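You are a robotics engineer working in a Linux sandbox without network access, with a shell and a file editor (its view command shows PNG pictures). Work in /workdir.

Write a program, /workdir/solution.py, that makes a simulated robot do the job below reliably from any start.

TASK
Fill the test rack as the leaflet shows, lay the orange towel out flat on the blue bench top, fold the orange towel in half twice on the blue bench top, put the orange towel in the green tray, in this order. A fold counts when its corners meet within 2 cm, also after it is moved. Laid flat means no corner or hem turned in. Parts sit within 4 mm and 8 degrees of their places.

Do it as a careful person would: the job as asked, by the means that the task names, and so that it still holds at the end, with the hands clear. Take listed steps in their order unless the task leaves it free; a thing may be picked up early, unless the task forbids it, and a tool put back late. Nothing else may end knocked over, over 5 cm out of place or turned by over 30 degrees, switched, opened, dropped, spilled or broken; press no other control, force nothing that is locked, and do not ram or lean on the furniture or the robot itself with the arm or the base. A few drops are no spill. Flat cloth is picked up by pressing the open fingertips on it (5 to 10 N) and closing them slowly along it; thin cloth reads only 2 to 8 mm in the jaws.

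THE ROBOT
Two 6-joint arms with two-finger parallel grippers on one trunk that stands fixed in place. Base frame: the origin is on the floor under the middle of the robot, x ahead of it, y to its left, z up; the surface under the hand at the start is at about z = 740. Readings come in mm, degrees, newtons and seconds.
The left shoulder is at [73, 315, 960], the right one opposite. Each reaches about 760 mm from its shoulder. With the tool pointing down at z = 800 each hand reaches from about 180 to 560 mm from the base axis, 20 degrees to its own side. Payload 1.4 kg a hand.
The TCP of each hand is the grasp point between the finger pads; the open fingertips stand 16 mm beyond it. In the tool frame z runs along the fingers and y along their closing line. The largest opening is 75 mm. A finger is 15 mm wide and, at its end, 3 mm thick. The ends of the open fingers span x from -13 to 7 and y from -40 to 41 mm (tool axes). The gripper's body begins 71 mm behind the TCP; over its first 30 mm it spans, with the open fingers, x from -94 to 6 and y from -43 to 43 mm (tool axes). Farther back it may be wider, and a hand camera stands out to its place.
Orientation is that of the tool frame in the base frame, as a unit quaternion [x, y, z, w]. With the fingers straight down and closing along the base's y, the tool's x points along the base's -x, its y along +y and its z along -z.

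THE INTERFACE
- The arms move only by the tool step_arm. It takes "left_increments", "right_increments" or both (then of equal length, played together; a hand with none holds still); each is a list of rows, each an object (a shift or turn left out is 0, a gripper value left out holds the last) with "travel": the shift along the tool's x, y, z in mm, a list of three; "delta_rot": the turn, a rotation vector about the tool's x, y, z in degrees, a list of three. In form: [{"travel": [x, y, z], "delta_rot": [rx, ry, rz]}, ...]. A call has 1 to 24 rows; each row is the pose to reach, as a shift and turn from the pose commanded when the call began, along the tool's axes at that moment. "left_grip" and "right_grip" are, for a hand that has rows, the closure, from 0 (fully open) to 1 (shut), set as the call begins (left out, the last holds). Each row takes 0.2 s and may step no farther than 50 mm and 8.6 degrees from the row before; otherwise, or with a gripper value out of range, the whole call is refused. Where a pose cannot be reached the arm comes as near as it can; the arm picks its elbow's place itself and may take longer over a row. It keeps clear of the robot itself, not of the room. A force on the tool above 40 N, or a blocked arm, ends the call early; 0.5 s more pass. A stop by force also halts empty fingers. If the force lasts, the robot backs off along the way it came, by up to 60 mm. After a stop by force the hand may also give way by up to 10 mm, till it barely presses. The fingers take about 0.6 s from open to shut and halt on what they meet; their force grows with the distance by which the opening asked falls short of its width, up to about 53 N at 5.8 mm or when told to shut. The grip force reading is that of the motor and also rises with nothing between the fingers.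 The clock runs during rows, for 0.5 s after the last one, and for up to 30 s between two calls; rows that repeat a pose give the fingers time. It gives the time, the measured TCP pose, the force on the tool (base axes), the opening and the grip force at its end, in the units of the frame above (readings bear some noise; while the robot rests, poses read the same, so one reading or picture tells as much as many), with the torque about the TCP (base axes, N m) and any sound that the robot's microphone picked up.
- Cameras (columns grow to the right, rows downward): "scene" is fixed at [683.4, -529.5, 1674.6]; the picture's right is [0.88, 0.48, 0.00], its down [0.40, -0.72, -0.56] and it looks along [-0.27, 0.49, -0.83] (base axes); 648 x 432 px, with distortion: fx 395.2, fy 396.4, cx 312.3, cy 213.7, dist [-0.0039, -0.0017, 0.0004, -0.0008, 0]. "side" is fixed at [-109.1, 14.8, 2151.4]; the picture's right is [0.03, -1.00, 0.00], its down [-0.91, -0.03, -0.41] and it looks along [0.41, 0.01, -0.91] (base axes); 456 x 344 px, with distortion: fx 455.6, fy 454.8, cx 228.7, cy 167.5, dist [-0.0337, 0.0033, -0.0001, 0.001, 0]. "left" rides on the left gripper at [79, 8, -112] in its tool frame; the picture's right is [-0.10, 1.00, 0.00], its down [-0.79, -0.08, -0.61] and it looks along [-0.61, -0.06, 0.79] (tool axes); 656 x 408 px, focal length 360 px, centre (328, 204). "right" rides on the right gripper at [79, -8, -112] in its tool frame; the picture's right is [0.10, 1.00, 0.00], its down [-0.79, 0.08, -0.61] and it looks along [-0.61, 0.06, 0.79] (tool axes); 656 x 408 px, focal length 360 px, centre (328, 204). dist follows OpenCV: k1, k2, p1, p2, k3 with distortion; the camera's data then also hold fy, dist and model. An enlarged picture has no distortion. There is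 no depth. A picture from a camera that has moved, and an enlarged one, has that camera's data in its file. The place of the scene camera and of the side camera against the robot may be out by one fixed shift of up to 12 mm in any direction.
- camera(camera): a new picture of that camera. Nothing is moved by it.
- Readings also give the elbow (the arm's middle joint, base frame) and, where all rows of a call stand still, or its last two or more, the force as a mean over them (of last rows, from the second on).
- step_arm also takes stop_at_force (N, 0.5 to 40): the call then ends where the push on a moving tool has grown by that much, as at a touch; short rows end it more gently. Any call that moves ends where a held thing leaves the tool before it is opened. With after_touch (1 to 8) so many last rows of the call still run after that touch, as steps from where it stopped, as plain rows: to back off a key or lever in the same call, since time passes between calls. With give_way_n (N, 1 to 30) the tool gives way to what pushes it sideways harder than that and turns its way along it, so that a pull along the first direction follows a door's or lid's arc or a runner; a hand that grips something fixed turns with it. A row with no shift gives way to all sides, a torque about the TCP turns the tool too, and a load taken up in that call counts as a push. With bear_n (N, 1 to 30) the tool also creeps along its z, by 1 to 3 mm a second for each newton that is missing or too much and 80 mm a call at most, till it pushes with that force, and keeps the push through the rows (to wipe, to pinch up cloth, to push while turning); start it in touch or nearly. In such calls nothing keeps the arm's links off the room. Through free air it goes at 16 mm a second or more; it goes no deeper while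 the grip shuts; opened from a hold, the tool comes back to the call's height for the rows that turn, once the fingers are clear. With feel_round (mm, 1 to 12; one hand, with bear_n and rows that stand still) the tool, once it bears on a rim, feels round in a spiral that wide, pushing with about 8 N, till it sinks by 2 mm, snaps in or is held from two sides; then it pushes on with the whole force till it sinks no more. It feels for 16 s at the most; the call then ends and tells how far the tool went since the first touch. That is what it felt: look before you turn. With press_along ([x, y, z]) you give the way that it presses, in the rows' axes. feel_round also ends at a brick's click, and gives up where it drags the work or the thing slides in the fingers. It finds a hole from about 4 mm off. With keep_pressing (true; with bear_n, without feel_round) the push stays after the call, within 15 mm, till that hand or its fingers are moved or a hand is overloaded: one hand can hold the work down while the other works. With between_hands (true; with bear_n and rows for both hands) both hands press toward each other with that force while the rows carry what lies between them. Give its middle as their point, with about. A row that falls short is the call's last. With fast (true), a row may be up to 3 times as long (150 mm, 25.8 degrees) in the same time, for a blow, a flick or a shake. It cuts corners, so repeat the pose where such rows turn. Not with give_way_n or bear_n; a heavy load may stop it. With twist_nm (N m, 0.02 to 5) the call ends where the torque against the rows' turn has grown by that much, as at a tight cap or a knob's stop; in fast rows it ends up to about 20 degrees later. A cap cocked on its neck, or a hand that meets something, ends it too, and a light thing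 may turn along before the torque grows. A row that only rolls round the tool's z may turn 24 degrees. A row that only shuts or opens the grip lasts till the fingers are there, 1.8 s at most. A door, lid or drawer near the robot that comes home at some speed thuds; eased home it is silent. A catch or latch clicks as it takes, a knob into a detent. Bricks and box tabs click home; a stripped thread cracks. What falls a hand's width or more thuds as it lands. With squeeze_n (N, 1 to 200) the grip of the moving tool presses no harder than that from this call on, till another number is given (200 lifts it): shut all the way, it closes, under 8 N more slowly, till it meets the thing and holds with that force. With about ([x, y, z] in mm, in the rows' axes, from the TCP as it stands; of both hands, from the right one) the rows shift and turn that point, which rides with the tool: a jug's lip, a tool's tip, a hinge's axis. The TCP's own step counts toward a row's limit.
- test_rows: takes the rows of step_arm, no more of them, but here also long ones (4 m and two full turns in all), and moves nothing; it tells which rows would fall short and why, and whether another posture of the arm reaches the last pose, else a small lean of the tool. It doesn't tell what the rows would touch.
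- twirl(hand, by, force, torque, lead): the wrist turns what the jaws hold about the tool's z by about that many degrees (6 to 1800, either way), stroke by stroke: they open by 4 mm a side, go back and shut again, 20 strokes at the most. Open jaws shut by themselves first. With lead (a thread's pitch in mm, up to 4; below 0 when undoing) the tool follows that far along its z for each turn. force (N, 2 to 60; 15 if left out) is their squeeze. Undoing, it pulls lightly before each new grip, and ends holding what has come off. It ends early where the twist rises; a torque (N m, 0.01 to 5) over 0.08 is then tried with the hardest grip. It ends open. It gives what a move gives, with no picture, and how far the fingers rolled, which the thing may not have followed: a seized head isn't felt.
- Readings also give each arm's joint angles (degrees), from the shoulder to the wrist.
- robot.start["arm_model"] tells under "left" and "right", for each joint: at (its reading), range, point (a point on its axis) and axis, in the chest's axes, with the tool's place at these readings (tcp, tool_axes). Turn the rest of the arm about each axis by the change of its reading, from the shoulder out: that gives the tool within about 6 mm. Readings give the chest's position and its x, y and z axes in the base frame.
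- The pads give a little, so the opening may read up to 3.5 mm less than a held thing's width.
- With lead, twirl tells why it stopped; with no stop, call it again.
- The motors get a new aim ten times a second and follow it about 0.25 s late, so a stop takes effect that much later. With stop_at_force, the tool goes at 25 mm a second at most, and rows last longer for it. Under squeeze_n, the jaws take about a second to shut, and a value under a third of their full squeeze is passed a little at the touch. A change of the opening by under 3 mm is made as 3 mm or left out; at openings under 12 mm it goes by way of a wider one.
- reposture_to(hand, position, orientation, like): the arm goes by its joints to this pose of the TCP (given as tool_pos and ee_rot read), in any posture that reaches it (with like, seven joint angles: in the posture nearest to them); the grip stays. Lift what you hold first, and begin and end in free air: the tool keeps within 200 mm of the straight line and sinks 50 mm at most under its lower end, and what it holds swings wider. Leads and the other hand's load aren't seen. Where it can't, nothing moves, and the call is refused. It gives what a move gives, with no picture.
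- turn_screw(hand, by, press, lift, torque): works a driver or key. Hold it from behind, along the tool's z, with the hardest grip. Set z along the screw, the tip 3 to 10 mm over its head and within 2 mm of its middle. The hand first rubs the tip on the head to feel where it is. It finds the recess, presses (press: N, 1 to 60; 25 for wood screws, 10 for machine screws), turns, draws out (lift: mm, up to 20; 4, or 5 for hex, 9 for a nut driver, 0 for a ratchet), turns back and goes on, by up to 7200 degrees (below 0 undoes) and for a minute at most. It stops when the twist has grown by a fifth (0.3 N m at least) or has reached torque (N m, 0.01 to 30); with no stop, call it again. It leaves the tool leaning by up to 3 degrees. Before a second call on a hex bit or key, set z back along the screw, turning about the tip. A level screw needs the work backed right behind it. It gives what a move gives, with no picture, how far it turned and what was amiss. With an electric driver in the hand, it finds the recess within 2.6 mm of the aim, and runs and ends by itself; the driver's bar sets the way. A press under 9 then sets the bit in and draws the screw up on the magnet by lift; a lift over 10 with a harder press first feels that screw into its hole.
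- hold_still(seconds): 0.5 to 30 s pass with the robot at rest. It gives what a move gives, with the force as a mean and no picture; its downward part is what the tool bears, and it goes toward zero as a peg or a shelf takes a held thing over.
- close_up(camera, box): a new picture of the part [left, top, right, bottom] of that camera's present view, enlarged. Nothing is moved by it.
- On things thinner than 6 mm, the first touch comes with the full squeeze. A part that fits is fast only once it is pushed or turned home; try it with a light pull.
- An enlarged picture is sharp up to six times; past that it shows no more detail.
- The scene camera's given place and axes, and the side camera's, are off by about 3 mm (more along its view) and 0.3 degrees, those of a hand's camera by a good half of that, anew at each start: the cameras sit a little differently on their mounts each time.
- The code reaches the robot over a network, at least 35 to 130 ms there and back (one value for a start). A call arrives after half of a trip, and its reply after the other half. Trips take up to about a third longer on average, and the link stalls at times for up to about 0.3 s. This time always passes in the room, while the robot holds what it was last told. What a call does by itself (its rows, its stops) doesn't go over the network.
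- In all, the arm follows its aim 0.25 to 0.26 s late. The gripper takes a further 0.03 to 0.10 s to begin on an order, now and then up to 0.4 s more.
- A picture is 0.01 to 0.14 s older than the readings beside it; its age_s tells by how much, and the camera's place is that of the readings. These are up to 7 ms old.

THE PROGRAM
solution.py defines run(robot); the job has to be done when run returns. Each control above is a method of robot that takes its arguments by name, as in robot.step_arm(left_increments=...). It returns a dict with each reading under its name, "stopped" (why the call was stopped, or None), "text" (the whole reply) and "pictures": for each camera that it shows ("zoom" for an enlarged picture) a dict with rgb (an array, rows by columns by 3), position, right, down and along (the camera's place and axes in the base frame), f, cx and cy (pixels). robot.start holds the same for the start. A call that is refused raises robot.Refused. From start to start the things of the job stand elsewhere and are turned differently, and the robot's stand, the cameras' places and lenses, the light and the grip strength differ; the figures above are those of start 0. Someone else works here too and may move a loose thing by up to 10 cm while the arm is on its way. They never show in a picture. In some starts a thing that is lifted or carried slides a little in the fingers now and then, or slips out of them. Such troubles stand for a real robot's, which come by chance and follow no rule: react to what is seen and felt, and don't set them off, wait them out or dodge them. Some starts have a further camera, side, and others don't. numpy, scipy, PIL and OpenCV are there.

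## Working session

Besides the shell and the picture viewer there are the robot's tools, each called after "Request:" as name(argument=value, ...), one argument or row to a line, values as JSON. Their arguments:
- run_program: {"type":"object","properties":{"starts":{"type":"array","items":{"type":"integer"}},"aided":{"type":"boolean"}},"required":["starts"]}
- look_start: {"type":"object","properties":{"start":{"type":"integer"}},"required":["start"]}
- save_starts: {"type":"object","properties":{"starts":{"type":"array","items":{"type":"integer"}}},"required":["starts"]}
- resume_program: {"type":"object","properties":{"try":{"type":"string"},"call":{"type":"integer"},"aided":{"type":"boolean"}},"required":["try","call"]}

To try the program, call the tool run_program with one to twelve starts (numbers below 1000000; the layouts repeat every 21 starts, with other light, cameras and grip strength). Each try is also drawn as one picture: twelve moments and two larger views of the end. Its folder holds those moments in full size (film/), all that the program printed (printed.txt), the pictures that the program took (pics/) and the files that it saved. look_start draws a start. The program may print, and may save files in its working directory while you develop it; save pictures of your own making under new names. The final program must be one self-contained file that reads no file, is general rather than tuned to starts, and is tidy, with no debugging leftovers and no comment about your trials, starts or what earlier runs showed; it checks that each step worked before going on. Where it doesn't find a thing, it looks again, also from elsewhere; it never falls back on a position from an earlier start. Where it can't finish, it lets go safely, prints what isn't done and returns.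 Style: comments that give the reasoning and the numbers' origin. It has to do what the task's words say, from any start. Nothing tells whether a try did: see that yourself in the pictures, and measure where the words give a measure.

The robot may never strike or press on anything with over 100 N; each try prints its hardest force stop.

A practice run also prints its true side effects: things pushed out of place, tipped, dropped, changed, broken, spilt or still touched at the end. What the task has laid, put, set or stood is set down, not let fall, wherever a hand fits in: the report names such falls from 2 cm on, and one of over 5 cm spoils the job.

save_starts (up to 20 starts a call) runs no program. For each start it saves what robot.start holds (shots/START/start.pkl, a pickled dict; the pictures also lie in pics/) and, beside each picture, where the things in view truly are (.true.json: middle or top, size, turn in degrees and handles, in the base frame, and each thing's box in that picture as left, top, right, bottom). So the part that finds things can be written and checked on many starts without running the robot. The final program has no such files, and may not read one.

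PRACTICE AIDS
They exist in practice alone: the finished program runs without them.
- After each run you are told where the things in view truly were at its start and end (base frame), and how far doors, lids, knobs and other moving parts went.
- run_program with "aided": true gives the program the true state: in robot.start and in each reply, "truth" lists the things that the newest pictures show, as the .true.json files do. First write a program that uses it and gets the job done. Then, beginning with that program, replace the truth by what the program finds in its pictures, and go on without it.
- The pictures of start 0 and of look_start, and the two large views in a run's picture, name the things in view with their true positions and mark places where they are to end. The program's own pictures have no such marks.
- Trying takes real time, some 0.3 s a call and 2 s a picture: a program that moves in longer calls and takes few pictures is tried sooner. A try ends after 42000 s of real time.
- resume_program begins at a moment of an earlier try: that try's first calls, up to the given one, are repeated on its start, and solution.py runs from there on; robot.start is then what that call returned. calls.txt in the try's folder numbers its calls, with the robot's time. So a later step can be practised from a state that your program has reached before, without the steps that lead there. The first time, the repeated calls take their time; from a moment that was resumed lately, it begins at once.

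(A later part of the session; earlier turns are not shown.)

```bash
cd /workdir && cat src/70_cloth.py src/80_towel.py src/90_run.py exp/t1.py exp/dev.py build.sh
```

```text
# ---------------------------------------------------------- seeing the towel

TOWEL = 300.0       # its side and its thickness, measured in pictures
LAYER = 5.0
FINE = 2.0
PLAN = grid((120, 960), (-640, 860), FINE)


class Outline:
    """The towel as seen from above: what a picture shows orange and none
    shows bare, on a map at the height z."""

    def __init__(self, bench, z=BENCH_Z + LAYER / 2):
        self.bench, self.z = bench, z
        self.orange, self.bare = np.zeros((2,) + PLAN.shape[:2], bool)
        self.on_top = ndimage.binary_erosion(bench.top)[cell_of(PLAN)]
        self.cells = self.border = np.zeros((0, 2))
        self.sure = np.zeros(0, bool)   # which points of the border have bare ground beside them

    def add(self, picture):
        note("outline")  # DEV
        points = flat(PLAN, self.z)
        pixels, seen = picture.project(points), picture.sees(points)
        self.orange |= seen & (sample(picture.colours["orange"], pixels) > 0.5)
        self.bare |= seen & (sample(picture.colours["bench"] + picture.colours["green"], pixels) > 0.5)
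        mask = ndimage.binary_closing(self.orange & ~self.bare & self.on_top, iterations=2)
        mask = ndimage.binary_fill_holes(largest_patch(ndimage.binary_opening(mask)))
        if mask.sum() > 100:
            border = max(cv2.findContours(np.uint8(mask), cv2.RETR_EXTERNAL, cv2.CHAIN_APPROX_NONE)[0], key=len)
            border = tuple(border[:, 0, ::-1].T)
            self.cells, self.border = PLAN[mask], PLAN[border]
            self.sure = ndimage.binary_dilation((self.bare | ~self.on_top) & ~mask, iterations=6)[border]
        return self

    def tip(self, near, reach=30.0):
        """The corner that sticks out most within `reach` of a point, and the
        direction of its bisector into the towel."""
        close = self.border[norm(self.border - near) < reach]
        if not len(close):
            raise Trouble("the towel's corner is not where it was")
        tip = min(close, key=lambda point: (norm(self.cells - point) < 30).sum())
        inward = unit(self.cells[norm(self.cells - tip) < 50].mean(0) - tip)
        return close[close @ inward < (close @ inward).min() + FINE].mean(0), inward


def see_towel(bench, hands, z=BENCH_Z + LAYER / 2, expected=None):
    """The towel's outline, from the fixed cameras and from as many views of
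    the free hands as it takes to see bare ground all round it."""
    rig, outline = bench.rig, Outline(bench, z)
    for camera in rig.fixed:
        outline.add(rig.look(camera))
    used = {hand: np.zeros(len(viewpoints(hand)[0])) for hand in hands}
    searched = flat(CELLS[::12, ::12][bench.top[::12, ::12]])
    for count in range(6):
        if len(outline.border):
            if count and outline.sure.mean() > 0.97:
                break
            points, weights = flat(outline.border[::8]), np.where(outline.sure[::8], 0.2, 1)
        else:
            points, weights = searched, np.ones(len(searched))
        scores = {hand: bench.views(hand, points, 560, 45) @ weights / (1 + used[hand]) / (
            1 + norm(viewpoints(hand)[0] - rig.arms[hand].goal[0]) / 2000) for hand in hands}
        for hand in sorted(hands, key=lambda hand: -scores[hand].max()):
            best = bench.go_to_view(hand, scores[hand])
            if best is not None:
                used[hand] += norm(viewpoints(hand)[0] - viewpoints(hand)[0][best]) < 100
                outline.add(rig.look(hand))
                break
    if not len(outline.border):
        raise Trouble("the towel is not to be seen")
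    bench.towel[:] = False
    bench.towel[cell_of(outline.cells)] = True
    return outline


# -------------------------------------------------------- handling the towel

PINCH = 40.0        # so much cloth is gathered between the jaws
INSET = 22.0        # from a corner to its pinch: both fingers just stand on the cloth
PRESS = 7.5         # the middle of the brief's 5 to 10 N
FINGER_END = np.array([2.0, 0, 16])


def touching(spot, axes):
    """The pose at which the fingertips are at a spot."""
    return spot - axes @ FINGER_END, axes


def fingertips_of(pose):
    return placed(pose, FINGER_END)


def give(hand, pose, force):
    """How far the soft arm must be sent past a contact to press with a force.
    It yields 1 mm for each newton at 325 mm from its shoulder."""
    return force * max(norm(pose[0][:2] - shoulder(hand)[:2]) / 325, 0.9) ** 2


def leaning(bench, hand, pose):
    """The pose, leaned along the arm by as little as brings it within reach
    and keeps the hand's body off the leaflet."""
    spot = fingertips_of(pose)
    axis, gap = np.cross(unit(flat(spot - shoulder(hand), 0)), UP), min(12, bench.leaflet_distance(spot) - 15)
    for lean in sorted(range(-30, 91, 2), key=abs):
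        leaned = touching(spot, turn(lean * axis) @ pose[1])
        if bench.rig.arms[hand].reaches(leaned, 1) and bench.leaflet_distance(placed(leaned, hand_points(0))).min() > gap:
            return leaned
    raise Trouble(f"the {hand} hand can't reach {spot.round()}")


def carry(bench, *stations, step=40.0, **options):
    """Take one hand, or both in step, through stations: poses by hand."""
    last = {hand: bench.rig.arms[hand].goal for hand in stations[0]}
    paths = {hand: [pose] for hand, pose in last.items()}
    for station in stations:
        count = max(len(line(last[hand], station[hand], step)) for hand in last)
        for hand, path in paths.items():
            path += [leaning(bench, hand, blend(last[hand], station[hand], (k + 1) / count)) for k in range(count)]
        last = station
    bench.rig.play({hand: eased(path)[1:] for hand, path in paths.items()}, **options)


def plan_touch(bench, hand, spot, yaw, period=180):
    """The pose with both fingertips on a spot whose yaw is nearest the one
    wanted, and which leans least; None if there is none."""
    arm = bench.rig.arms[hand]
    choices = itertools.product(yaw + np.arange(-180, 180, 10), (0, 8, 16, 24, 32, 40, -10))
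    out = heading(spot - shoulder(hand))
    for turned, lean in sorted(choices, key=lambda c: abs(wrap(c[0] - yaw, period)) + abs(c[1])
                               + 0.05 * abs(wrap(c[0] - out))):
        pose = touching(spot, tool_axes(turned, lean))
        ends = shifted(pose, -give(hand, pose, PRESS) * UP), look_from(pose)
        if all(arm.reaches(end, 2) for end in ends) and min(
                bench.room(hand, pose, PINCH), bench.room(hand, ends[1])) > 5:
            return pose
    return None


def look_from(pose):
    """From here the camera sees 50 mm all round the spot, past the open fingers."""
    return shifted(pose, -100 * pose[1][:, 2])


def press(bench, poses, force, **options):
    """Bring the fingertips down on their spots.  Where they meet something
    sooner or later than expected, the aim is set right."""
    rig, depths = bench.rig, {hand: give(hand, pose, force) for hand, pose in poses.items()}
    carry(bench, {hand: shifted(pose, 20 * UP) for hand, pose in poses.items()},
          {hand: shifted(pose, -depths[hand] * UP) for hand, pose in poses.items()}, step=15, free=False, **options)
    for _ in range(2):
        errors = {hand: rig.arms[hand].pose[0][2] - rig.arms[hand].goal[0][2] - depths[hand] for hand in poses}
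        say("  press", [(hand, round(errors[hand], 1), round(depths[hand]), rig.arms[hand].force) for hand in poses])  # DEV
        if all(abs(errors[hand]) < 0.3 * depths[hand] for hand in poses):
            break
        carry(bench, {hand: shifted(rig.arms[hand].goal, errors[hand] * UP) for hand in poses}, free=False)


def pinch(bench, hand, outline, near, yaw=None):
    """Pinch the towel's corner that lies near a point.  Closing across the
    bisector folds the tip into the jaws, so that no flap hangs beside them."""
    rig, arm = bench.rig, bench.rig.arms[hand]
    for looks in range(4):
        near, inward = outline.tip(near)
        spot = flat(near + INSET * inward, BENCH_Z + LAYER)
        pose = plan_touch(bench, hand, spot, heading(inward) if yaw is None else yaw)
        if pose is None:
            raise Trouble(f"the {hand} hand can't get at the towel's corner")
        if looks and norm(look_from(pose)[0] - arm.goal[0]) < 40:
            break
        bench.travel(hand, look_from(pose), MAX_OPENING)
        outline = Outline(bench).add(rig.look(hand))
    note("pinch", hand=hand, tip=near, inward=inward, pose=pose)  # DEV
    press(bench, {hand: pose}, PRESS, **{f"{hand}_grip": 1 - PINCH / MAX_OPENING})
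    rig.grip([hand], 0, 6, squeeze_n=45)
    width = arm.width  # DEV
    carry(bench, {hand: shifted(pose, 15 * UP)}, step=15, free=False)
    say("pinch", hand, near, "in", round(heading(inward)), "yaw", round(heading(np.cross(pose[1][:, 1], UP))), "lean", round(np.degrees(np.arccos(min(1, -pose[1][2, 2])))), "w", width, arm.width)  # DEV
    check_pinch(rig, [hand])


def check_pinch(rig, hands):
    for hand in hands:
        if rig.arms[hand].width < 1.2:      # the brief: cloth reads 2 mm or more
            raise Trouble(f"the {hand} hand does not hold the towel")


def lay(bench, ends, way, length):
    """Hang the towel, which reaches `length` below the hands, clear of the
    bench and draw it out along `way` until the hands are at their `ends`."""
    rig = bench.rig
    high = BENCH_Z + length + 45

    def station(back, z):
        return {hand: (at_height(pose[0] - back * way, z), pose[1]) for hand, pose in ends.items()}

    start = station(length + 30, high)
    risen = {hand: blend(rig.arms[hand].goal, pose, 0.4) for hand, pose in start.items()}
    carry(bench, {hand: (at_height(pose[0], high - 40), pose[1]) for hand, pose in risen.items()}, start, free=False)
    check_pinch(rig, ends)
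    snap("hang")  # DEV
    carry(bench, station(length + 30, high - 20), station(25, next(iter(ends.values()))[0][2] + 25), ends, step=25, free=False)
    check_pinch(rig, ends)
    snap("laid")  # DEV


def let_go(bench, hands):
    rig = bench.rig
    rig.grip(hands, PINCH + 10, 2, squeeze_n=200)
    carry(bench, {hand: shifted(rig.arms[hand].goal, 90 * UP) for hand in hands}, step=20, free=False)


# ---------------------------------------------------------- spreading it out

SQUARE = TOWEL / 2 * np.array([(-1, 1), (1, 1), (-1, -1), (1, -1)])     # near and far left, near and far right
X, Y = np.eye(3)[:2]


def work_place(bench):
    """The middle of a free square of the bench that both hands reach well."""
    points = flat(CELLS, BENCH_Z + 10)
    free = np.min([CELL * ndimage.distance_transform_edt(bench.top) + 25, bench.leaflet_distance(points),
                   box_distance(points, bench.tray), box_distance(placed(inverse(bench.rack), points), RACK_BOX) - 10], 0)
    free = ndimage.minimum_filter(free, int(TOWEL / CELL) + 1)
    reach = np.max([norm(CELLS + TOWEL / 2 * np.array([1, SIDE[hand]]) - shoulder(hand)[:2]) for hand in SIDE], 0)
    score = np.minimum(free, 50) - 0.1 * reach - np.maximum(reach - 635, 0)     # 635 takes 36 degrees of lean
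    score[CELLS[..., 0] - TOWEL / 2 < CHEST[1, 0] + 95] = -np.inf               # room for the hands' cameras
    return flat(CELLS.reshape(-1, 2)[score.argmax()])


def held_at(point, height, yaw):
    return touching(flat(point, BENCH_Z + height), tool_axes(yaw))


def spread(bench, place, outline):
    """Take hold of two neighbouring corners and lay the towel out by them.

    Hung by any point, its lowest point is a corner.  Stretched between that
    point and that corner, its lowest point is a corner next to the first."""
    rig, left, right = bench.rig, bench.rig.arms["left"], bench.rig.arms["right"]
    bench.park("right")
    middle = outline.cells.mean(0)
    near = max(outline.border, key=lambda p: FIRST(p, middle))
    pinch(bench, "left", outline, near)
    end = place + [-40, 2 ** 0.5 * TOWEL - 100, 0]
    lay(bench, {"left": held_at(end, 25, -30)}, Y, 2 ** 0.5 * TOWEL - 20)
    outline = see_towel(bench, ["right"])
    near = outline.border[norm(outline.border - end[:2]).argmax()]
    pinch(bench, "right", outline, near)
    span = norm(fingertips_of(left.goal)[:2] - fingertips_of(right.goal)[:2])
    far = place + [TOWEL / 2 - 25, -TOWEL / 2 + 30, 0]
    lay(bench, {"left": held_at(far + span * Y, 30, -20), "right": held_at(far, 30, 60)}, X, 0.85 * TOWEL)
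    let_go(bench, ["left"])
    outline = see_towel(bench, ["left"])
    near = outline.border[outline.border[:, 0].argmin()]
    pinch(bench, "left", outline, near)
    lay_flat(bench, place)


def lay_flat(bench, place):
    inset = INSET / 2 ** 0.5
    lay(bench, {hand: held_at(place + (TOWEL / 2 - inset) * (side * Y - X), DROP, -45 * side) for hand, side in SIDE.items()},
        -X, TOWEL - inset)
    let_go(bench, list(SIDE))


def run(robot):
    bench = Bench(Rig(robot))
    bench.get_ready()
    say("rack", bench.rack[0], *[arm.errors for arm in bench.rig.arms.values()])  # DEV
    fill_rack(bench)
    bench.park("right")
def main(robot):
    global FIRST, DROP
    v = int(abs(robot.start['left_tool_pos'][0]) * 10)
    DROP = (12, 25)[v % 2]
    bench = quick(robot); place = work_place(bench); DEV['mid'] = place + 60 * UP
    k = (v // 2) % 3
    FIRST = [lambda p, m: -norm(p - shoulder('left')[:2]), lambda p, m: -norm(p - m + [15, 0]), lambda p, m: -p[1] - 0.5 * p[0]][k]
    say('place', place, 'DROP', DROP, 'first', k)
    spread(bench, place, see_towel(bench, ['left']))
    bench.park('left'); bench.park('right'); DEV['cams'] = 2; snap('end')
    o = see_towel(bench, list(SIDE)); say(cv2.minAreaRect(np.float32(o.border)), len(o.cells) * 4)


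# ---- dev only
import pickle, time, traceback
np.set_printoptions(precision=1, suppress=True, linewidth=200)
LOG = []
class Logged:
    def __init__(s, robot):
        s.r = robot; s.start = robot.start; s.Refused = robot.Refused; s.t0 = time.time()
        LOG.append(dict(call='start', args={}, reply=dict(robot.start)))
    def __getattr__(s, name):
        def f(**k):
            try: r = getattr(s.r, name)(**k)
            except s.r.Refused as e:
                LOG.append(dict(call=name, args=k, refused=str(e))); raise
            LOG.append(dict(call=name, args=k, reply=dict(r))); return r
        return f
def ncalls(): return sum(1 for l in LOG if 'reply' in l) - 1
def note(tag, **k):
    LOG.append(dict(note=tag, n=ncalls(), **k))
def say(*a):
    t = [l['reply']['time'] for l in LOG if 'reply' in l and 'time' in l['reply']][-1]
    with open('say.txt', 'a') as f: print(f'[{ncalls()} {t:.0f}s]', *a, file=f)
def truth(name):
    return [t for t in LOG[0]['reply']['truth'] if name in t['name']]
def run(robot):
    try: main(Logged(robot))
    except Exception:
        say(traceback.format_exc()[-900:]); print(traceback.format_exc().splitlines()[-1][:150])
    finally:
        pickle.dump(LOG, open('log.pkl', 'wb'))
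DEV = {}
def snap(tag, cam=None):
    rig = DEV.get('rig')
    if rig is None: return
    for cam in ([cam] if cam else list(rig.fixed)[:DEV.get('cams', 1)]):
        c = DEV.get('mid', np.array([450, 150, 800.]))
        rig.look(cam, c + np.array([(x, y, z) for x in (-220, 220) for y in (-280, 280) for z in (-60, 200 if tag == 'hang' else 0)])); note('snap-' + tag)
    t = tw()
    say('snap', tag, np.int32(t['own_corners']).tolist(), t['lies_open'], 'w', [a.width for a in rig.arms.values()], 'wall', int(time.time() - DEV['t0']))
def tw():
    for l in LOG[::-1]:
        for t in (l.get('reply') or {}).get('truth') or []:
            if t['name'] == 'orange towel': return t
def clear(bench):
    rig = bench.rig; h = 'left'
    items = {tuple(t['centre']): t for t in LOG[0]['reply']['truth'] if t['name'].startswith('sample') or 'bottle' in t['name']}
    b = truth('blue bench')[0]['top']; bench.park('right')
    for c, t in sorted(items.items(), key=lambda a: -a[0][1]):
        c = np.array(c); yaw = heading(c - shoulder(h))
        if 'vial' in t['name']: yaw = yaw + wrap(t['yaw'] - yaw, 90)
        g = leaning(bench, h, (at_height(c, 780), tool_axes(yaw))); up = shifted(g, 100 * UP)
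        carry(bench, {h: up}, {h: g}, step=45, left_grip=0.3); rig.grip([h], 0, 1)
        d = np.array([max(b[0] - 420, 130), max(b[1] + 500, 600), 900.]) if b[0] > 540 else np.array([200, b[1] + 700, 900.])
        carry(bench, {h: up}, {h: (d, tool_axes(70))}, step=45); rig.grip([h], 50, 1)
def quick(robot):
    bench = Bench(Rig(robot)); DEV.update(rig=bench.rig, t0=time.time())
    bench.get_ready(); say("rack", bench.rack[0], *[arm.errors for arm in bench.rig.arms.values()])
    bench.survey('left', lambda: True); bench.items = []; bench.place_leaflet()
    bench.racked = {hole: Item(kind, (flat(hole, -22), np.eye(3))) for kind, hole in STEPS}
    clear(bench); bench.park('left')
    return bench
#!/bin/bash
# build.sh [exp files...] : dev build; build.sh final : final program
cd /workdir
if [ "$1" = final ]; then cat src/*.py | grep -v '# DEV$' > solution.py
else (cat src/*.py | sed 's/^def run(robot)/def main(robot)/'; cat exp/dev.py "$@") > solution.py; fi
python3 -m py_compile solution.py && wc -l solution.py
```

```bash
cd /workdir && cat src/40_items.py src/60_rack.py
```

```text
# ------------------------------------------------- bottles, vials and the cup

class Kind:
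    """The shape and look of a kind of item, measured in enlarged pictures.

    `parts` are its convex parts from the bottom up, each as (height, radius)
    pairs; a square part gives half its side.  `marks` tell for a colour where
    it must show and where it must not, as (towards the camera, sideways, up).
    The share of the marks that are right and that of the outline which is seen
    must add up to `least`.
    """

    def __init__(self, name, parts, marks, least, square=False):
        self.name, self.marks, self.least, self.square = name, marks, least, square
        self.columns = [(max(radius for _, radius in part), part[-1][0]) for part in parts]
        self.width, self.height = 2 * self.columns[0][0], self.columns[-1][1]
        angles = np.radians(np.arange(45, 405, 90 if square else 12))
        ring = np.stack([np.cos(angles), np.sin(angles)], 1) * (np.sqrt(2) if square else 1)
        self.parts = [np.concatenate([flat(radius * ring, z) for z, radius in part]) for part in parts]

    @property
    def top(self):
        """The kind's uppermost part, as far as it stands out of the rack."""
        top = copy.copy(self)
        top.parts = [np.maximum(self.parts[-1], [-np.inf, -np.inf, HOLE_DEPTH])]
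        return top


def bottle(colour):
    least = 0.7 if colour == "blue" else 0.85   # blue on blue has a faint outline
    return Kind(f"{colour} bottle", [[(0, 12), (43, 12), (49, 7.8)], [(49, 7.8), (61, 7.8), (72, 3.6)]], {
        colour: ([(4, 9, 45), (4, -9, 45), (10, 0, 46), (12, 0, 39), (9, 7, 41), (9, -7, 41)],
                 [(0, 17, 40), (0, -17, 40), (0, 17, 10), (0, -17, 10), (18, 0, 0)]),
        "white": ([(0, 0, 71), (0, 4, 62), (0, -4, 62), (5, 0, 58)], [])}, least)


BOTTLES = {colour: bottle(colour) for colour in RINGS}
# Print and shadows are dark too, so a vial needs much more evidence.
VIAL = Kind("vial", [[(0, 8.5), (1.7, 10), (50, 10)], [(50, 10.4), (58, 10.4), (60, 9.2)]], {
    "dark": ([(0, 0, 60), (7, 0, 60), (-7, 0, 60), (0, 7, 60), (0, -7, 60), (9, 0, 55)],
             [(0, 18, 60), (0, -18, 60), (-18, 0, 60), (-13, 13, 60), (-13, -13, 60),
              (15, 0, 40), (10, 10, 35), (10, -10, 35)])}, 1.38, square=True)
CUP = Kind("cup", [[(0, 16.5), (50, 16.9)]], {
    "yellow": ([(15, 0, 50), (-15, 0, 50), (0, 15, 50), (0, -15, 50), (-10, 10, 50), (-10, -10, 50),
                (17, 0, 25), (15, 0, 5)],
               [(0, 22, 50), (0, -22, 50), (-22, 0, 50), (-16, 16, 50), (-16, -16, 50), (24, 0, 0)])}, 0.85)
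KINDS = [*BOTTLES.values(), VIAL, CUP]


class Item:
    """An upright item; its pose is that of the middle of its foot."""

    def __init__(self, kind, pose, camera=None):
        self.kind, self.pose, self.camera = kind, pose, camera

    @property
    def place(self):
        return self.pose[0]

    def distance(self, points):
        local = placed(inverse(self.pose), points)
        return np.min([column_distance(local, *column, self.kind.square) for column in self.kind.columns], 0)


def item_outline(picture, kind, pose):
    """Points of the item (in its own frame) that lie on the borders of its
    parts in the picture, with their pixels and outward normals."""
    points, normals, above = [], [], []
    for part in kind.parts[::-1]:
        pixels = picture.project(placed(pose, part)).astype(np.float32)
        hull = cv2.convexHull(pixels, returnPoints=False)[:, 0]
        for a, b in zip(hull, np.roll(hull, -1)):
            count = int(norm(part[b] - part[a]) / 2.5) + 1
            for share in (np.arange(count) + 0.5) / count:
                pixel = pixels[a] + share * (pixels[b] - pixels[a])
                if all(cv2.pointPolygonTest(other, pixel.tolist(), True) < -1 for other in above):
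                    points.append(part[a] + share * (part[b] - part[a]))
                    normals.append(unit((pixels[b] - pixels[a])[::-1] * [1, -1]))
        above.append(pixels[hull])
    return np.array(points), picture.project(placed(pose, points)), np.array(normals)


def fit_item(picture, kind, pose, spread, reaches):
    """The pose at which the item's outline lies on edges in the picture, and
    the share of the outline that does.  `spread` tells how far each of the
    three shifts and three turns may be out."""
    scale = 1 / picture.pixel_size(pose[0])
    middle = np.array([0, 0, 0.7 * kind.height])
    change, spread = np.zeros(6), np.maximum(spread, 0.001)

    def changed(change):
        return compose(nudged((placed(pose, middle), pose[1]), change), (-middle, np.eye(3)))

    for reach in reaches:
        reach = max(reach * scale, 2.0)
        points, pixels, normals = item_outline(picture, kind, changed(change))
        offsets = np.arange(-reach - 1.5, reach + 1.51, 0.5)
        profile = sample(picture.smooth, pixels[:, None] + offsets[:, None] * normals[:, None])
        contrast, offsets = norm(profile[:, 2:] - profile[:, :-2]), offsets[1:-1]
        found, strength = peak_offsets(offsets, contrast, contrast * np.exp(-0.5 * (offsets / reach) ** 2))
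        edges = pixels + found[:, None] * normals
        seen = picture.sees(placed(changed(change), points)[None])[0]
        good = seen & (strength > 5)
        if good.sum() < 12:
            return pose, 0.0

        def errors(change, points=points, edges=edges, normals=normals):
            return ((picture.project(placed(changed(change), points)) - edges) * normals).sum(1) / scale

        change = robust_fit(lambda x: errors(x)[good], change, spread, 0.3)
        good &= abs(errors(change)) < max(0.7, 0.9 / scale)
    # The long sides fit wherever the item is along them, so its ends count more.
    axis = unit(np.subtract(*picture.project(placed(pose, [middle, 0 * middle]))))
    weight = 1 + 3 * (normals @ axis) ** 2
    sharp = np.minimum(strength / 15, 1)
    return changed(change), (good * sharp) @ weight / max(seen @ weight, 0.6 * weight.sum())


def find_items(picture, cells):
    """The items that stand on these cells of the bench (a map's x and y)."""
    cells, items = flat(cells), []
    towards = unit(flat(picture.pose[0] - cells, 0))
    for kind in KINDS:
        colour = next(iter(kind.marks))
        near = ndimage.maximum_filter(picture.colours[colour], int(picture.focal[0] / 12))
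        hinted = (sample(near, picture.project(cells + 0.8 * kind.height * UP)) > 0.5) & picture.sees(
            cells + 0.8 * kind.height * UP)
        if not hinted.any():
            continue
        axes = np.stack([towards[hinted], np.cross(UP, towards[hinted]), 0 * towards[hinted] + UP], 1)
        score = hinted.astype(float)
        for colour, marks in kind.marks.items():
            for wanted, offsets in zip((1, 0), marks):
                if offsets:
                    pixels = picture.project(cells[hinted, None] + offsets @ axes)
                    shown = ndimage.map_coordinates(picture.colours[colour], pixels.T[::-1], order=1)
                    score[hinted] *= 1 - abs(shown - wanted).mean(0)
        score = ndimage.gaussian_filter(score, 0.7)
        while score.max() > max(0.4, kind.least - 0.8):
            place, marked = cells.reshape(-1, 3)[score.argmax()], score.max()
            score[norm(cells - place) < kind.width] = 0
            fits = [fit_item(picture, kind, (place, rot_z(yaw)), [5, 5, 0, 0, 0, 20 * kind.square], (3, 2, 1))
                    for yaw in ((0, 30, 60) if kind.square else (0,))]
            pose, quality = max(fits, key=lambda fit: fit[1])
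            if marked + quality > kind.least:
                items.append(Item(kind, pose, picture.camera))
    return items


# --------------------------------------------------------- filling the rack

# The leaflet's steps: bottles into the rings of their colour, vials into the
# square holes, the cup into the big hole.
STEPS = ([(BOTTLES[colour], ring) for colour, ring in RINGS.items()]
         + [(VIAL, square) for square in SQUARES] + [(CUP, CUP_HOLE)])
GRIP_HEIGHT = 44.0      # the fingertips stay 6 mm above the rack when an item is home
SQUEEZE = 25.0          # firm against the rim of a hole, mild for thin plastic
HOVER = 70.0            # from here the fingertips clear every item
LEANS = (0, 10, 20, 30, 40, -12)    # a leaning hand reaches farther, or nearer


def tool_yaws(item_pose, kind):
    """The yaws at which the jaws can close on an item: any, or square to a vial's faces."""
    return heading(item_pose[1][:, 0]) + np.arange(0, 360, 90) if kind.square else np.arange(-180, 180, 15)


def hover_over(grasp):
    return shifted(grasp, grasp[1][:, 2] * HOVER / grasp[1][2, 2])


def plan_grasp(bench, hand, item, leans):
    """The pose and opening that leave the fingers most room, or None."""
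    arm, best = bench.rig.arms[hand], (0, None)
    heap = np.minimum(CELL * ndimage.distance_transform_edt(bench.towel), 75) + BENCH_Z
    for lean in leans:
        # The closing jaws turn a vial square to themselves, if it is not too far askew.
        for yaw, askew in itertools.product(tool_yaws(item.pose, item.kind), (0, -20, 20) if item.kind.square else [0]):
            grasp = item.place + GRIP_HEIGHT * UP, tool_axes(yaw + askew, lean)
            way_in = [blend(grasp, hover_over(grasp), part) for part in (0, 0.15, 0.4, 1)]
            cost = 0.1 * abs(lean) + 0.25 * abs(askew) + 0.01 * norm(turn_of(grasp[1] @ arm.goal[1].T))
            if 25 - cost < best[0] or not all(arm.reaches(pose, 2) for pose in way_in):
                continue
            for gap in (11, 8, 5):
                opening = item.kind.width + 0.3 * abs(askew) + 2 * gap
                room = min(bench.room(hand, pose, opening, item) for pose in way_in)
                points = placed(grasp, hand_points(opening))
                # Brushing the towel does no harm, but pinching it would.
                soft = np.clip((points[:, 2] - heap[cell_of(points)]).min() + 5, 4, 10)
                score = 15 + min(room, gap, soft) - cost
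                if room > 1 and score > best[0]:
                    best = score, (grasp, opening)
    return best[1]


def pick(bench, hand, item, leans):
    """Grip an item and lift it a little."""
    rig, arm, kind = bench.rig, bench.rig.arms[hand], item.kind
    bench.park(OTHER[hand])
    for _ in range(5):
        plan = plan_grasp(bench, hand, item, leans)
        if plan is None:
            raise Trouble(f"no room to grip the {kind.name}")
        grasp, opening = plan
        if item.camera == hand and norm(hover_over(grasp)[0] - arm.goal[0]) < 20 and norm(
                turn_of(grasp[1] @ arm.goal[1].T)) < 17:
            break
        bench.travel(hand, hover_over(grasp), MAX_OPENING)
        bench.items.remove(item)
        found = [new for new in bench.note_items(rig.look(hand)) if new.kind is kind]
        note("hover")  # DEV
        if not found:
            raise Trouble(f"the {kind.name} is no longer where it was seen")
        item = min(found, key=lambda new, old=item: norm(new.place - old.place))
    bench.items.remove(item)
    rig.move(hand, hover_over(grasp), grasp, step=20, **{f"{hand}_grip": 1 - opening / MAX_OPENING})
    miss = placed(inverse(arm.pose), grasp[0])  # DEV
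    rig.grip([hand], 0, 5, squeeze_n=SQUEEZE)
    say("pick", hand, kind.name, "miss", miss, "w", arm.width, "open", opening, "yaw", round(heading(np.cross(grasp[1][:, 1], UP))))  # DEV
    if not -4 < arm.width - kind.width < 3:
        rig.grip([hand], opening)
        raise Trouble(f"the jaws did not close on the {kind.name}")
    # The jaws centre the item and square it to themselves.
    arm.held = Item(kind, (placed(inverse(arm.pose), item.place) * [1, 0, 1],
                           grasp[1].T @ rot_z(heading(np.cross(grasp[1][:, 1], UP)))))
    rig.move(hand, shifted(grasp, 20 * UP), step=12)


def check_grip(arm):
    if arm.width < arm.held.kind.width - 5:
        name, arm.held = arm.held.kind.name, None
        raise Trouble(f"the {name} has slipped out of the {arm.hand} hand")


def measure_held(rig, hand):
    """See how the item sits in the jaws; the bare bench should be behind it.

    One camera can't tell a shift across the fingers from a slide along them.
    Up to 3 mm it is taken for the first, which the approach may leave."""
    arm, held = rig.arms[hand], rig.arms[hand].held
    check_grip(arm)
    picture = rig.look(hand)
    picture.pose = arm.true_mount
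    fits = []
    for across in (-2.5, 0, 2.5):
        pose, quality = fit_item(picture, held.kind, shifted(held.pose, [across, 0, 0]), [4, 1, 0, 1, 2, 0], (2, 1, 1))
        fits.append((quality - 0.01 * norm(pose[0] - held.pose[0]), pose))
    if max(score for score, _ in fits) < 0.8:
        for slide, swing_angle in itertools.product((-4, 0, 4, 8, 12, 16), (-18, -12, -6, 0, 6, 12, 18)):
            guess = compose((np.array([0, 0, slide]), rot_y(swing_angle)), held.pose)
            pose, quality = fit_item(picture, held.kind, guess, [0, 1, 2, 1, 2, 0], (2, 1))
            fits.append((quality - 0.05 - 0.003 * norm(pose[0] - held.pose[0]), pose))
    score, pose = max(fits, key=lambda fit: fit[0])
    say("held", hand, held.kind.name, "q", round(score, 2), "d", pose[0] - held.pose[0], turn_of(pose[1] @ held.pose[1].T))  # DEV
    note("held", kind=held.kind.name, before=held.pose, after=pose, mount=arm.true_mount)  # DEV
    if score > 0.5:
        held.pose = pose


def holding(held, place, yaw):
    """The tool pose at which the held item stands upright at a place."""
    return compose((place, rot_z(yaw)), inverse(held.pose))


def stand(bench, hand):
    """Stand the held item on a free spot where the right hand can take it."""
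    rig, arm, best = bench.rig, bench.rig.arms[hand], (-np.inf, None, None)
    held, opening = arm.held, arm.held.kind.width + 14
    bare = CELL * ndimage.distance_transform_edt(bench.top & ~bench.towel)
    for place in flat(grid((220, 520), (-160, 161), 20)).reshape(-1, 3):
        space = min(bare[cell_of(place)] + 35, bench.distance(place[None] + 10 * UP), 90)
        score = space - 0.03 * abs(place[1]) - 0.1 * max(norm(place[:2] - shoulder("right")[:2]) - 430, 0)
        if bare[cell_of(place)] < 25 or score < best[0]:
            continue
        if plan_grasp(bench, "right", Item(CUP, (place, np.eye(3))), [0]) is None:
            continue
        for yaw in sorted(range(-120, 121, 15), key=lambda yaw: abs(yaw + 45 * SIDE[hand])):
            pose = holding(held, place, yaw)
            if all(arm.reaches(p, 3) and bench.room(hand, p, opening) > 10 for p in (pose, hover_over(pose))):
                best = score, place, yaw
                break
    _, place, yaw = best
    if place is None:
        raise Trouble("no free spot within reach")
    bench.travel(hand, holding(held, place + 20 * UP, yaw))
    measure_held(rig, hand)
    # Aiming 4 mm too low makes sure that the item is down before it is let go.
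    rig.move(hand, holding(held, place + 10 * UP, yaw), holding(held, place - 4 * UP, yaw), step=10, free=False)
    stood, arm.held = compose(arm.pose, held.pose), None
    rig.grip([hand], opening)
    rig.move(hand, hover_over(arm.goal), step=25)
    bench.items.append(Item(held.kind, (flat(stood[0]), rot_z(heading(stood[1][:, 0])))))
    return bench.items[-1]


def settle(rig, hand, pose):
    """Come down to a pose with every joint turning the way it will go on to
    turn.  Friction then leaves the same error each time, which can be taken off."""
    arm = rig.arms[hand]
    end = arm.reading_for(pose)
    back = arm.reading_for(shifted(pose, 12 * UP)) - end
    back = np.where(back < -0.1, np.minimum(back, -0.7), np.maximum(back, 0.7))
    path = line(arm.goal, arm.true_pose(end + back), 15)
    rig.play({hand: path + [arm.true_pose(end + part * back) for part in (1, 0.6, 0.3, 0.1, 0.03, 0, 0)]}, False)


def try_hole(bench, hole, yaw):
    """Line the held item up over its hole by eye and push it in.  The holes
    leave 1 mm all round, so it may meet the rim; then it is lifted for a new go."""
    rig, arm = bench.rig, bench.rig.arms["right"]
    held, misses = arm.held, 0
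    goal = holding(held, placed(bench.rack, hole + 9 * UP), yaw)
    wanted = hole + 5 * UP, bench.rack[1].T @ rot_z(yaw)

    def observe():
        """The rack's pose as the camera sees it now, and the item's in the rack's frame."""
        check_grip(arm)
        rack = bench.see_rack(rig.look("right"))
        note("over", kind=held.kind.name, before=held.pose, after=held.pose, mount=arm.true_mount)  # DEV
        if rack is None:
            raise Trouble("the rack is not where it was")
        return rack, compose(inverse(rack), compose(arm.pose, held.pose))

    for go in range(12):
        settle(rig, "right", goal)
        rack, seen = observe()
        say("over", held.kind.name, "foot", seen[0] - hole, turn_of(seen[1] @ wanted[1].T))  # DEV
        # The joints stop with a scatter of about 1 mm, so the errors are averaged.
        corrected = compose(compose(compose(rack, wanted), inverse(compose(rack, seen))), goal)
        start, goal = goal, blend(goal, corrected, 1 / min(go + 1, 3))
        if norm((seen[0] - hole)[:2]) > 0.9 + 0.07 * go:
            continue
        top = arm.pose[0][2] - seen[0][2]
        drift = arm.pose[0]  # DEV
        rig.move("right", shifted(start, -(seen[0][2] + 11) * UP), step=4, free=False)
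        say("down", round(top - arm.pose[0][2], 1), arm.pose[0] - drift, arm.force)  # DEV
        if top - arm.pose[0][2] > 5:
            rig.move("right", shifted(start, -(seen[0][2] + HOLE_DEPTH + 5) * UP), step=6, free=False)
            say("home", round(top - arm.pose[0][2], 1), arm.force)  # DEV
            if top - arm.pose[0][2] > HOLE_DEPTH - 6:
                return True
            rig.move("right", start, step=10, free=False)
        else:
            # The foot is on the rim, which tells how far from the camera it is.
            ray = unit(held.pose[0] - arm.true_mount[0])
            slide = ray * np.clip(observe()[1][0][2], -8, 8) / ray[2]
            held.pose, goal = shifted(held.pose, slide), shifted(goal, -goal[1] @ slide)
            say("rim", slide)  # DEV
        misses += 1
        if misses == 5:
            break
    rig.move("right", shifted(goal, 12 * UP), step=10, free=False)
    return False


def insert(bench, hole):
    """Put the right hand's item into a hole of the rack."""
    rig, arm = bench.rig, bench.rig.arms["right"]
    held, kind, centre = arm.held, arm.held.kind, flat(hole, 0)
    measure_held(rig, "right")

    def score(yaw):
        poses = [holding(held, placed(bench.rack, centre + z * UP), yaw) for z in (-HOLE_DEPTH, 0, 60)]
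        if not all(arm.reaches(pose, 2) for pose in poses):
            return -np.inf
        return min(min(bench.room("right", pose, kind.width + 8) for pose in poses), 12) - 0.02 * abs(wrap(yaw))

    yaw = max(tool_yaws(bench.rack, kind), key=score)
    bench.travel("right", holding(held, placed(bench.rack, centre + 22 * UP), yaw))
    if not try_hole(bench, centre, yaw):
        raise Trouble(f"the {kind.name} does not go into its hole")
    arm.held = None
    rig.grip(["right"], kind.width + 10)
    rig.move("right", shifted(arm.goal, 20 * UP), shifted(arm.goal, (HOVER + 10) * UP), step=25, free=False)
    bench.racked[hole] = Item(kind, (centre - HOLE_DEPTH * UP, np.eye(3)))
    picture = rig.look("right")
    note("racked")  # DEV
    if not bench.shows_home(picture, bench.see_rack(picture) or bench.rack, hole):
        bench.review_rack()


def rack_item(bench, kind, hole):
    """The left hand passes on what the right hand can't reach, by way of the bench."""
    ways = [("right", [0]), ("left", LEANS), ("right", LEANS)]
    for item, (hand, leans) in itertools.product(bench.find(kind), ways):
        if plan_grasp(bench, hand, item, leans) is not None:
            if leans is LEANS:
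                pick(bench, hand, item, leans)
                item = stand(bench, hand)
            pick(bench, "right", item, [0])
            return insert(bench, hole)
    raise Trouble(f"neither hand can grip the {kind.name}")


def free_hands(bench):
    """After trouble: put down what is still held and draw the hands back."""
    for hand, arm in bench.rig.arms.items():
        if arm.goal[0][2] < BENCH_Z + GRIP_HEIGHT + HOVER - 5:
            bench.rig.move(hand, (at_height(arm.goal[0], BENCH_Z + GRIP_HEIGHT + HOVER), arm.goal[1]), step=20)
        if arm.held is not None and arm.width > arm.held.kind.width - 5:
            stand(bench, hand)
        arm.held = None


def fill_rack(bench):
    bench.survey("left", lambda: len(bench.items) >= len(STEPS))
    bench.place_leaflet()
    say("items", [(i.kind.name, i.place[:2].round().tolist()) for i in bench.items], "leaflet", bench.leaflet[0][0], round(heading(bench.leaflet[0][1][:, 0])), bench.leaflet[1], "tray", bench.tray.ravel())  # DEV
    for _ in range(len(STEPS) + 8):
        undone = [(kind, hole) for kind, hole in STEPS if hole not in bench.racked]
        try:
            if undone:
                rack_item(bench, *undone[0])
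            else:
                bench.review_rack()
                if len(bench.racked) == len(STEPS):
                    return
        except Trouble as trouble:
            print(f"Trying again: {trouble}.")
            say("TROUBLE", trouble)  # DEV
            free_hands(bench)
            bench.review_rack()
    raise Trouble("missing in the rack: " + ", ".join(kind.name for kind, hole in STEPS if hole not in bench.racked))
```

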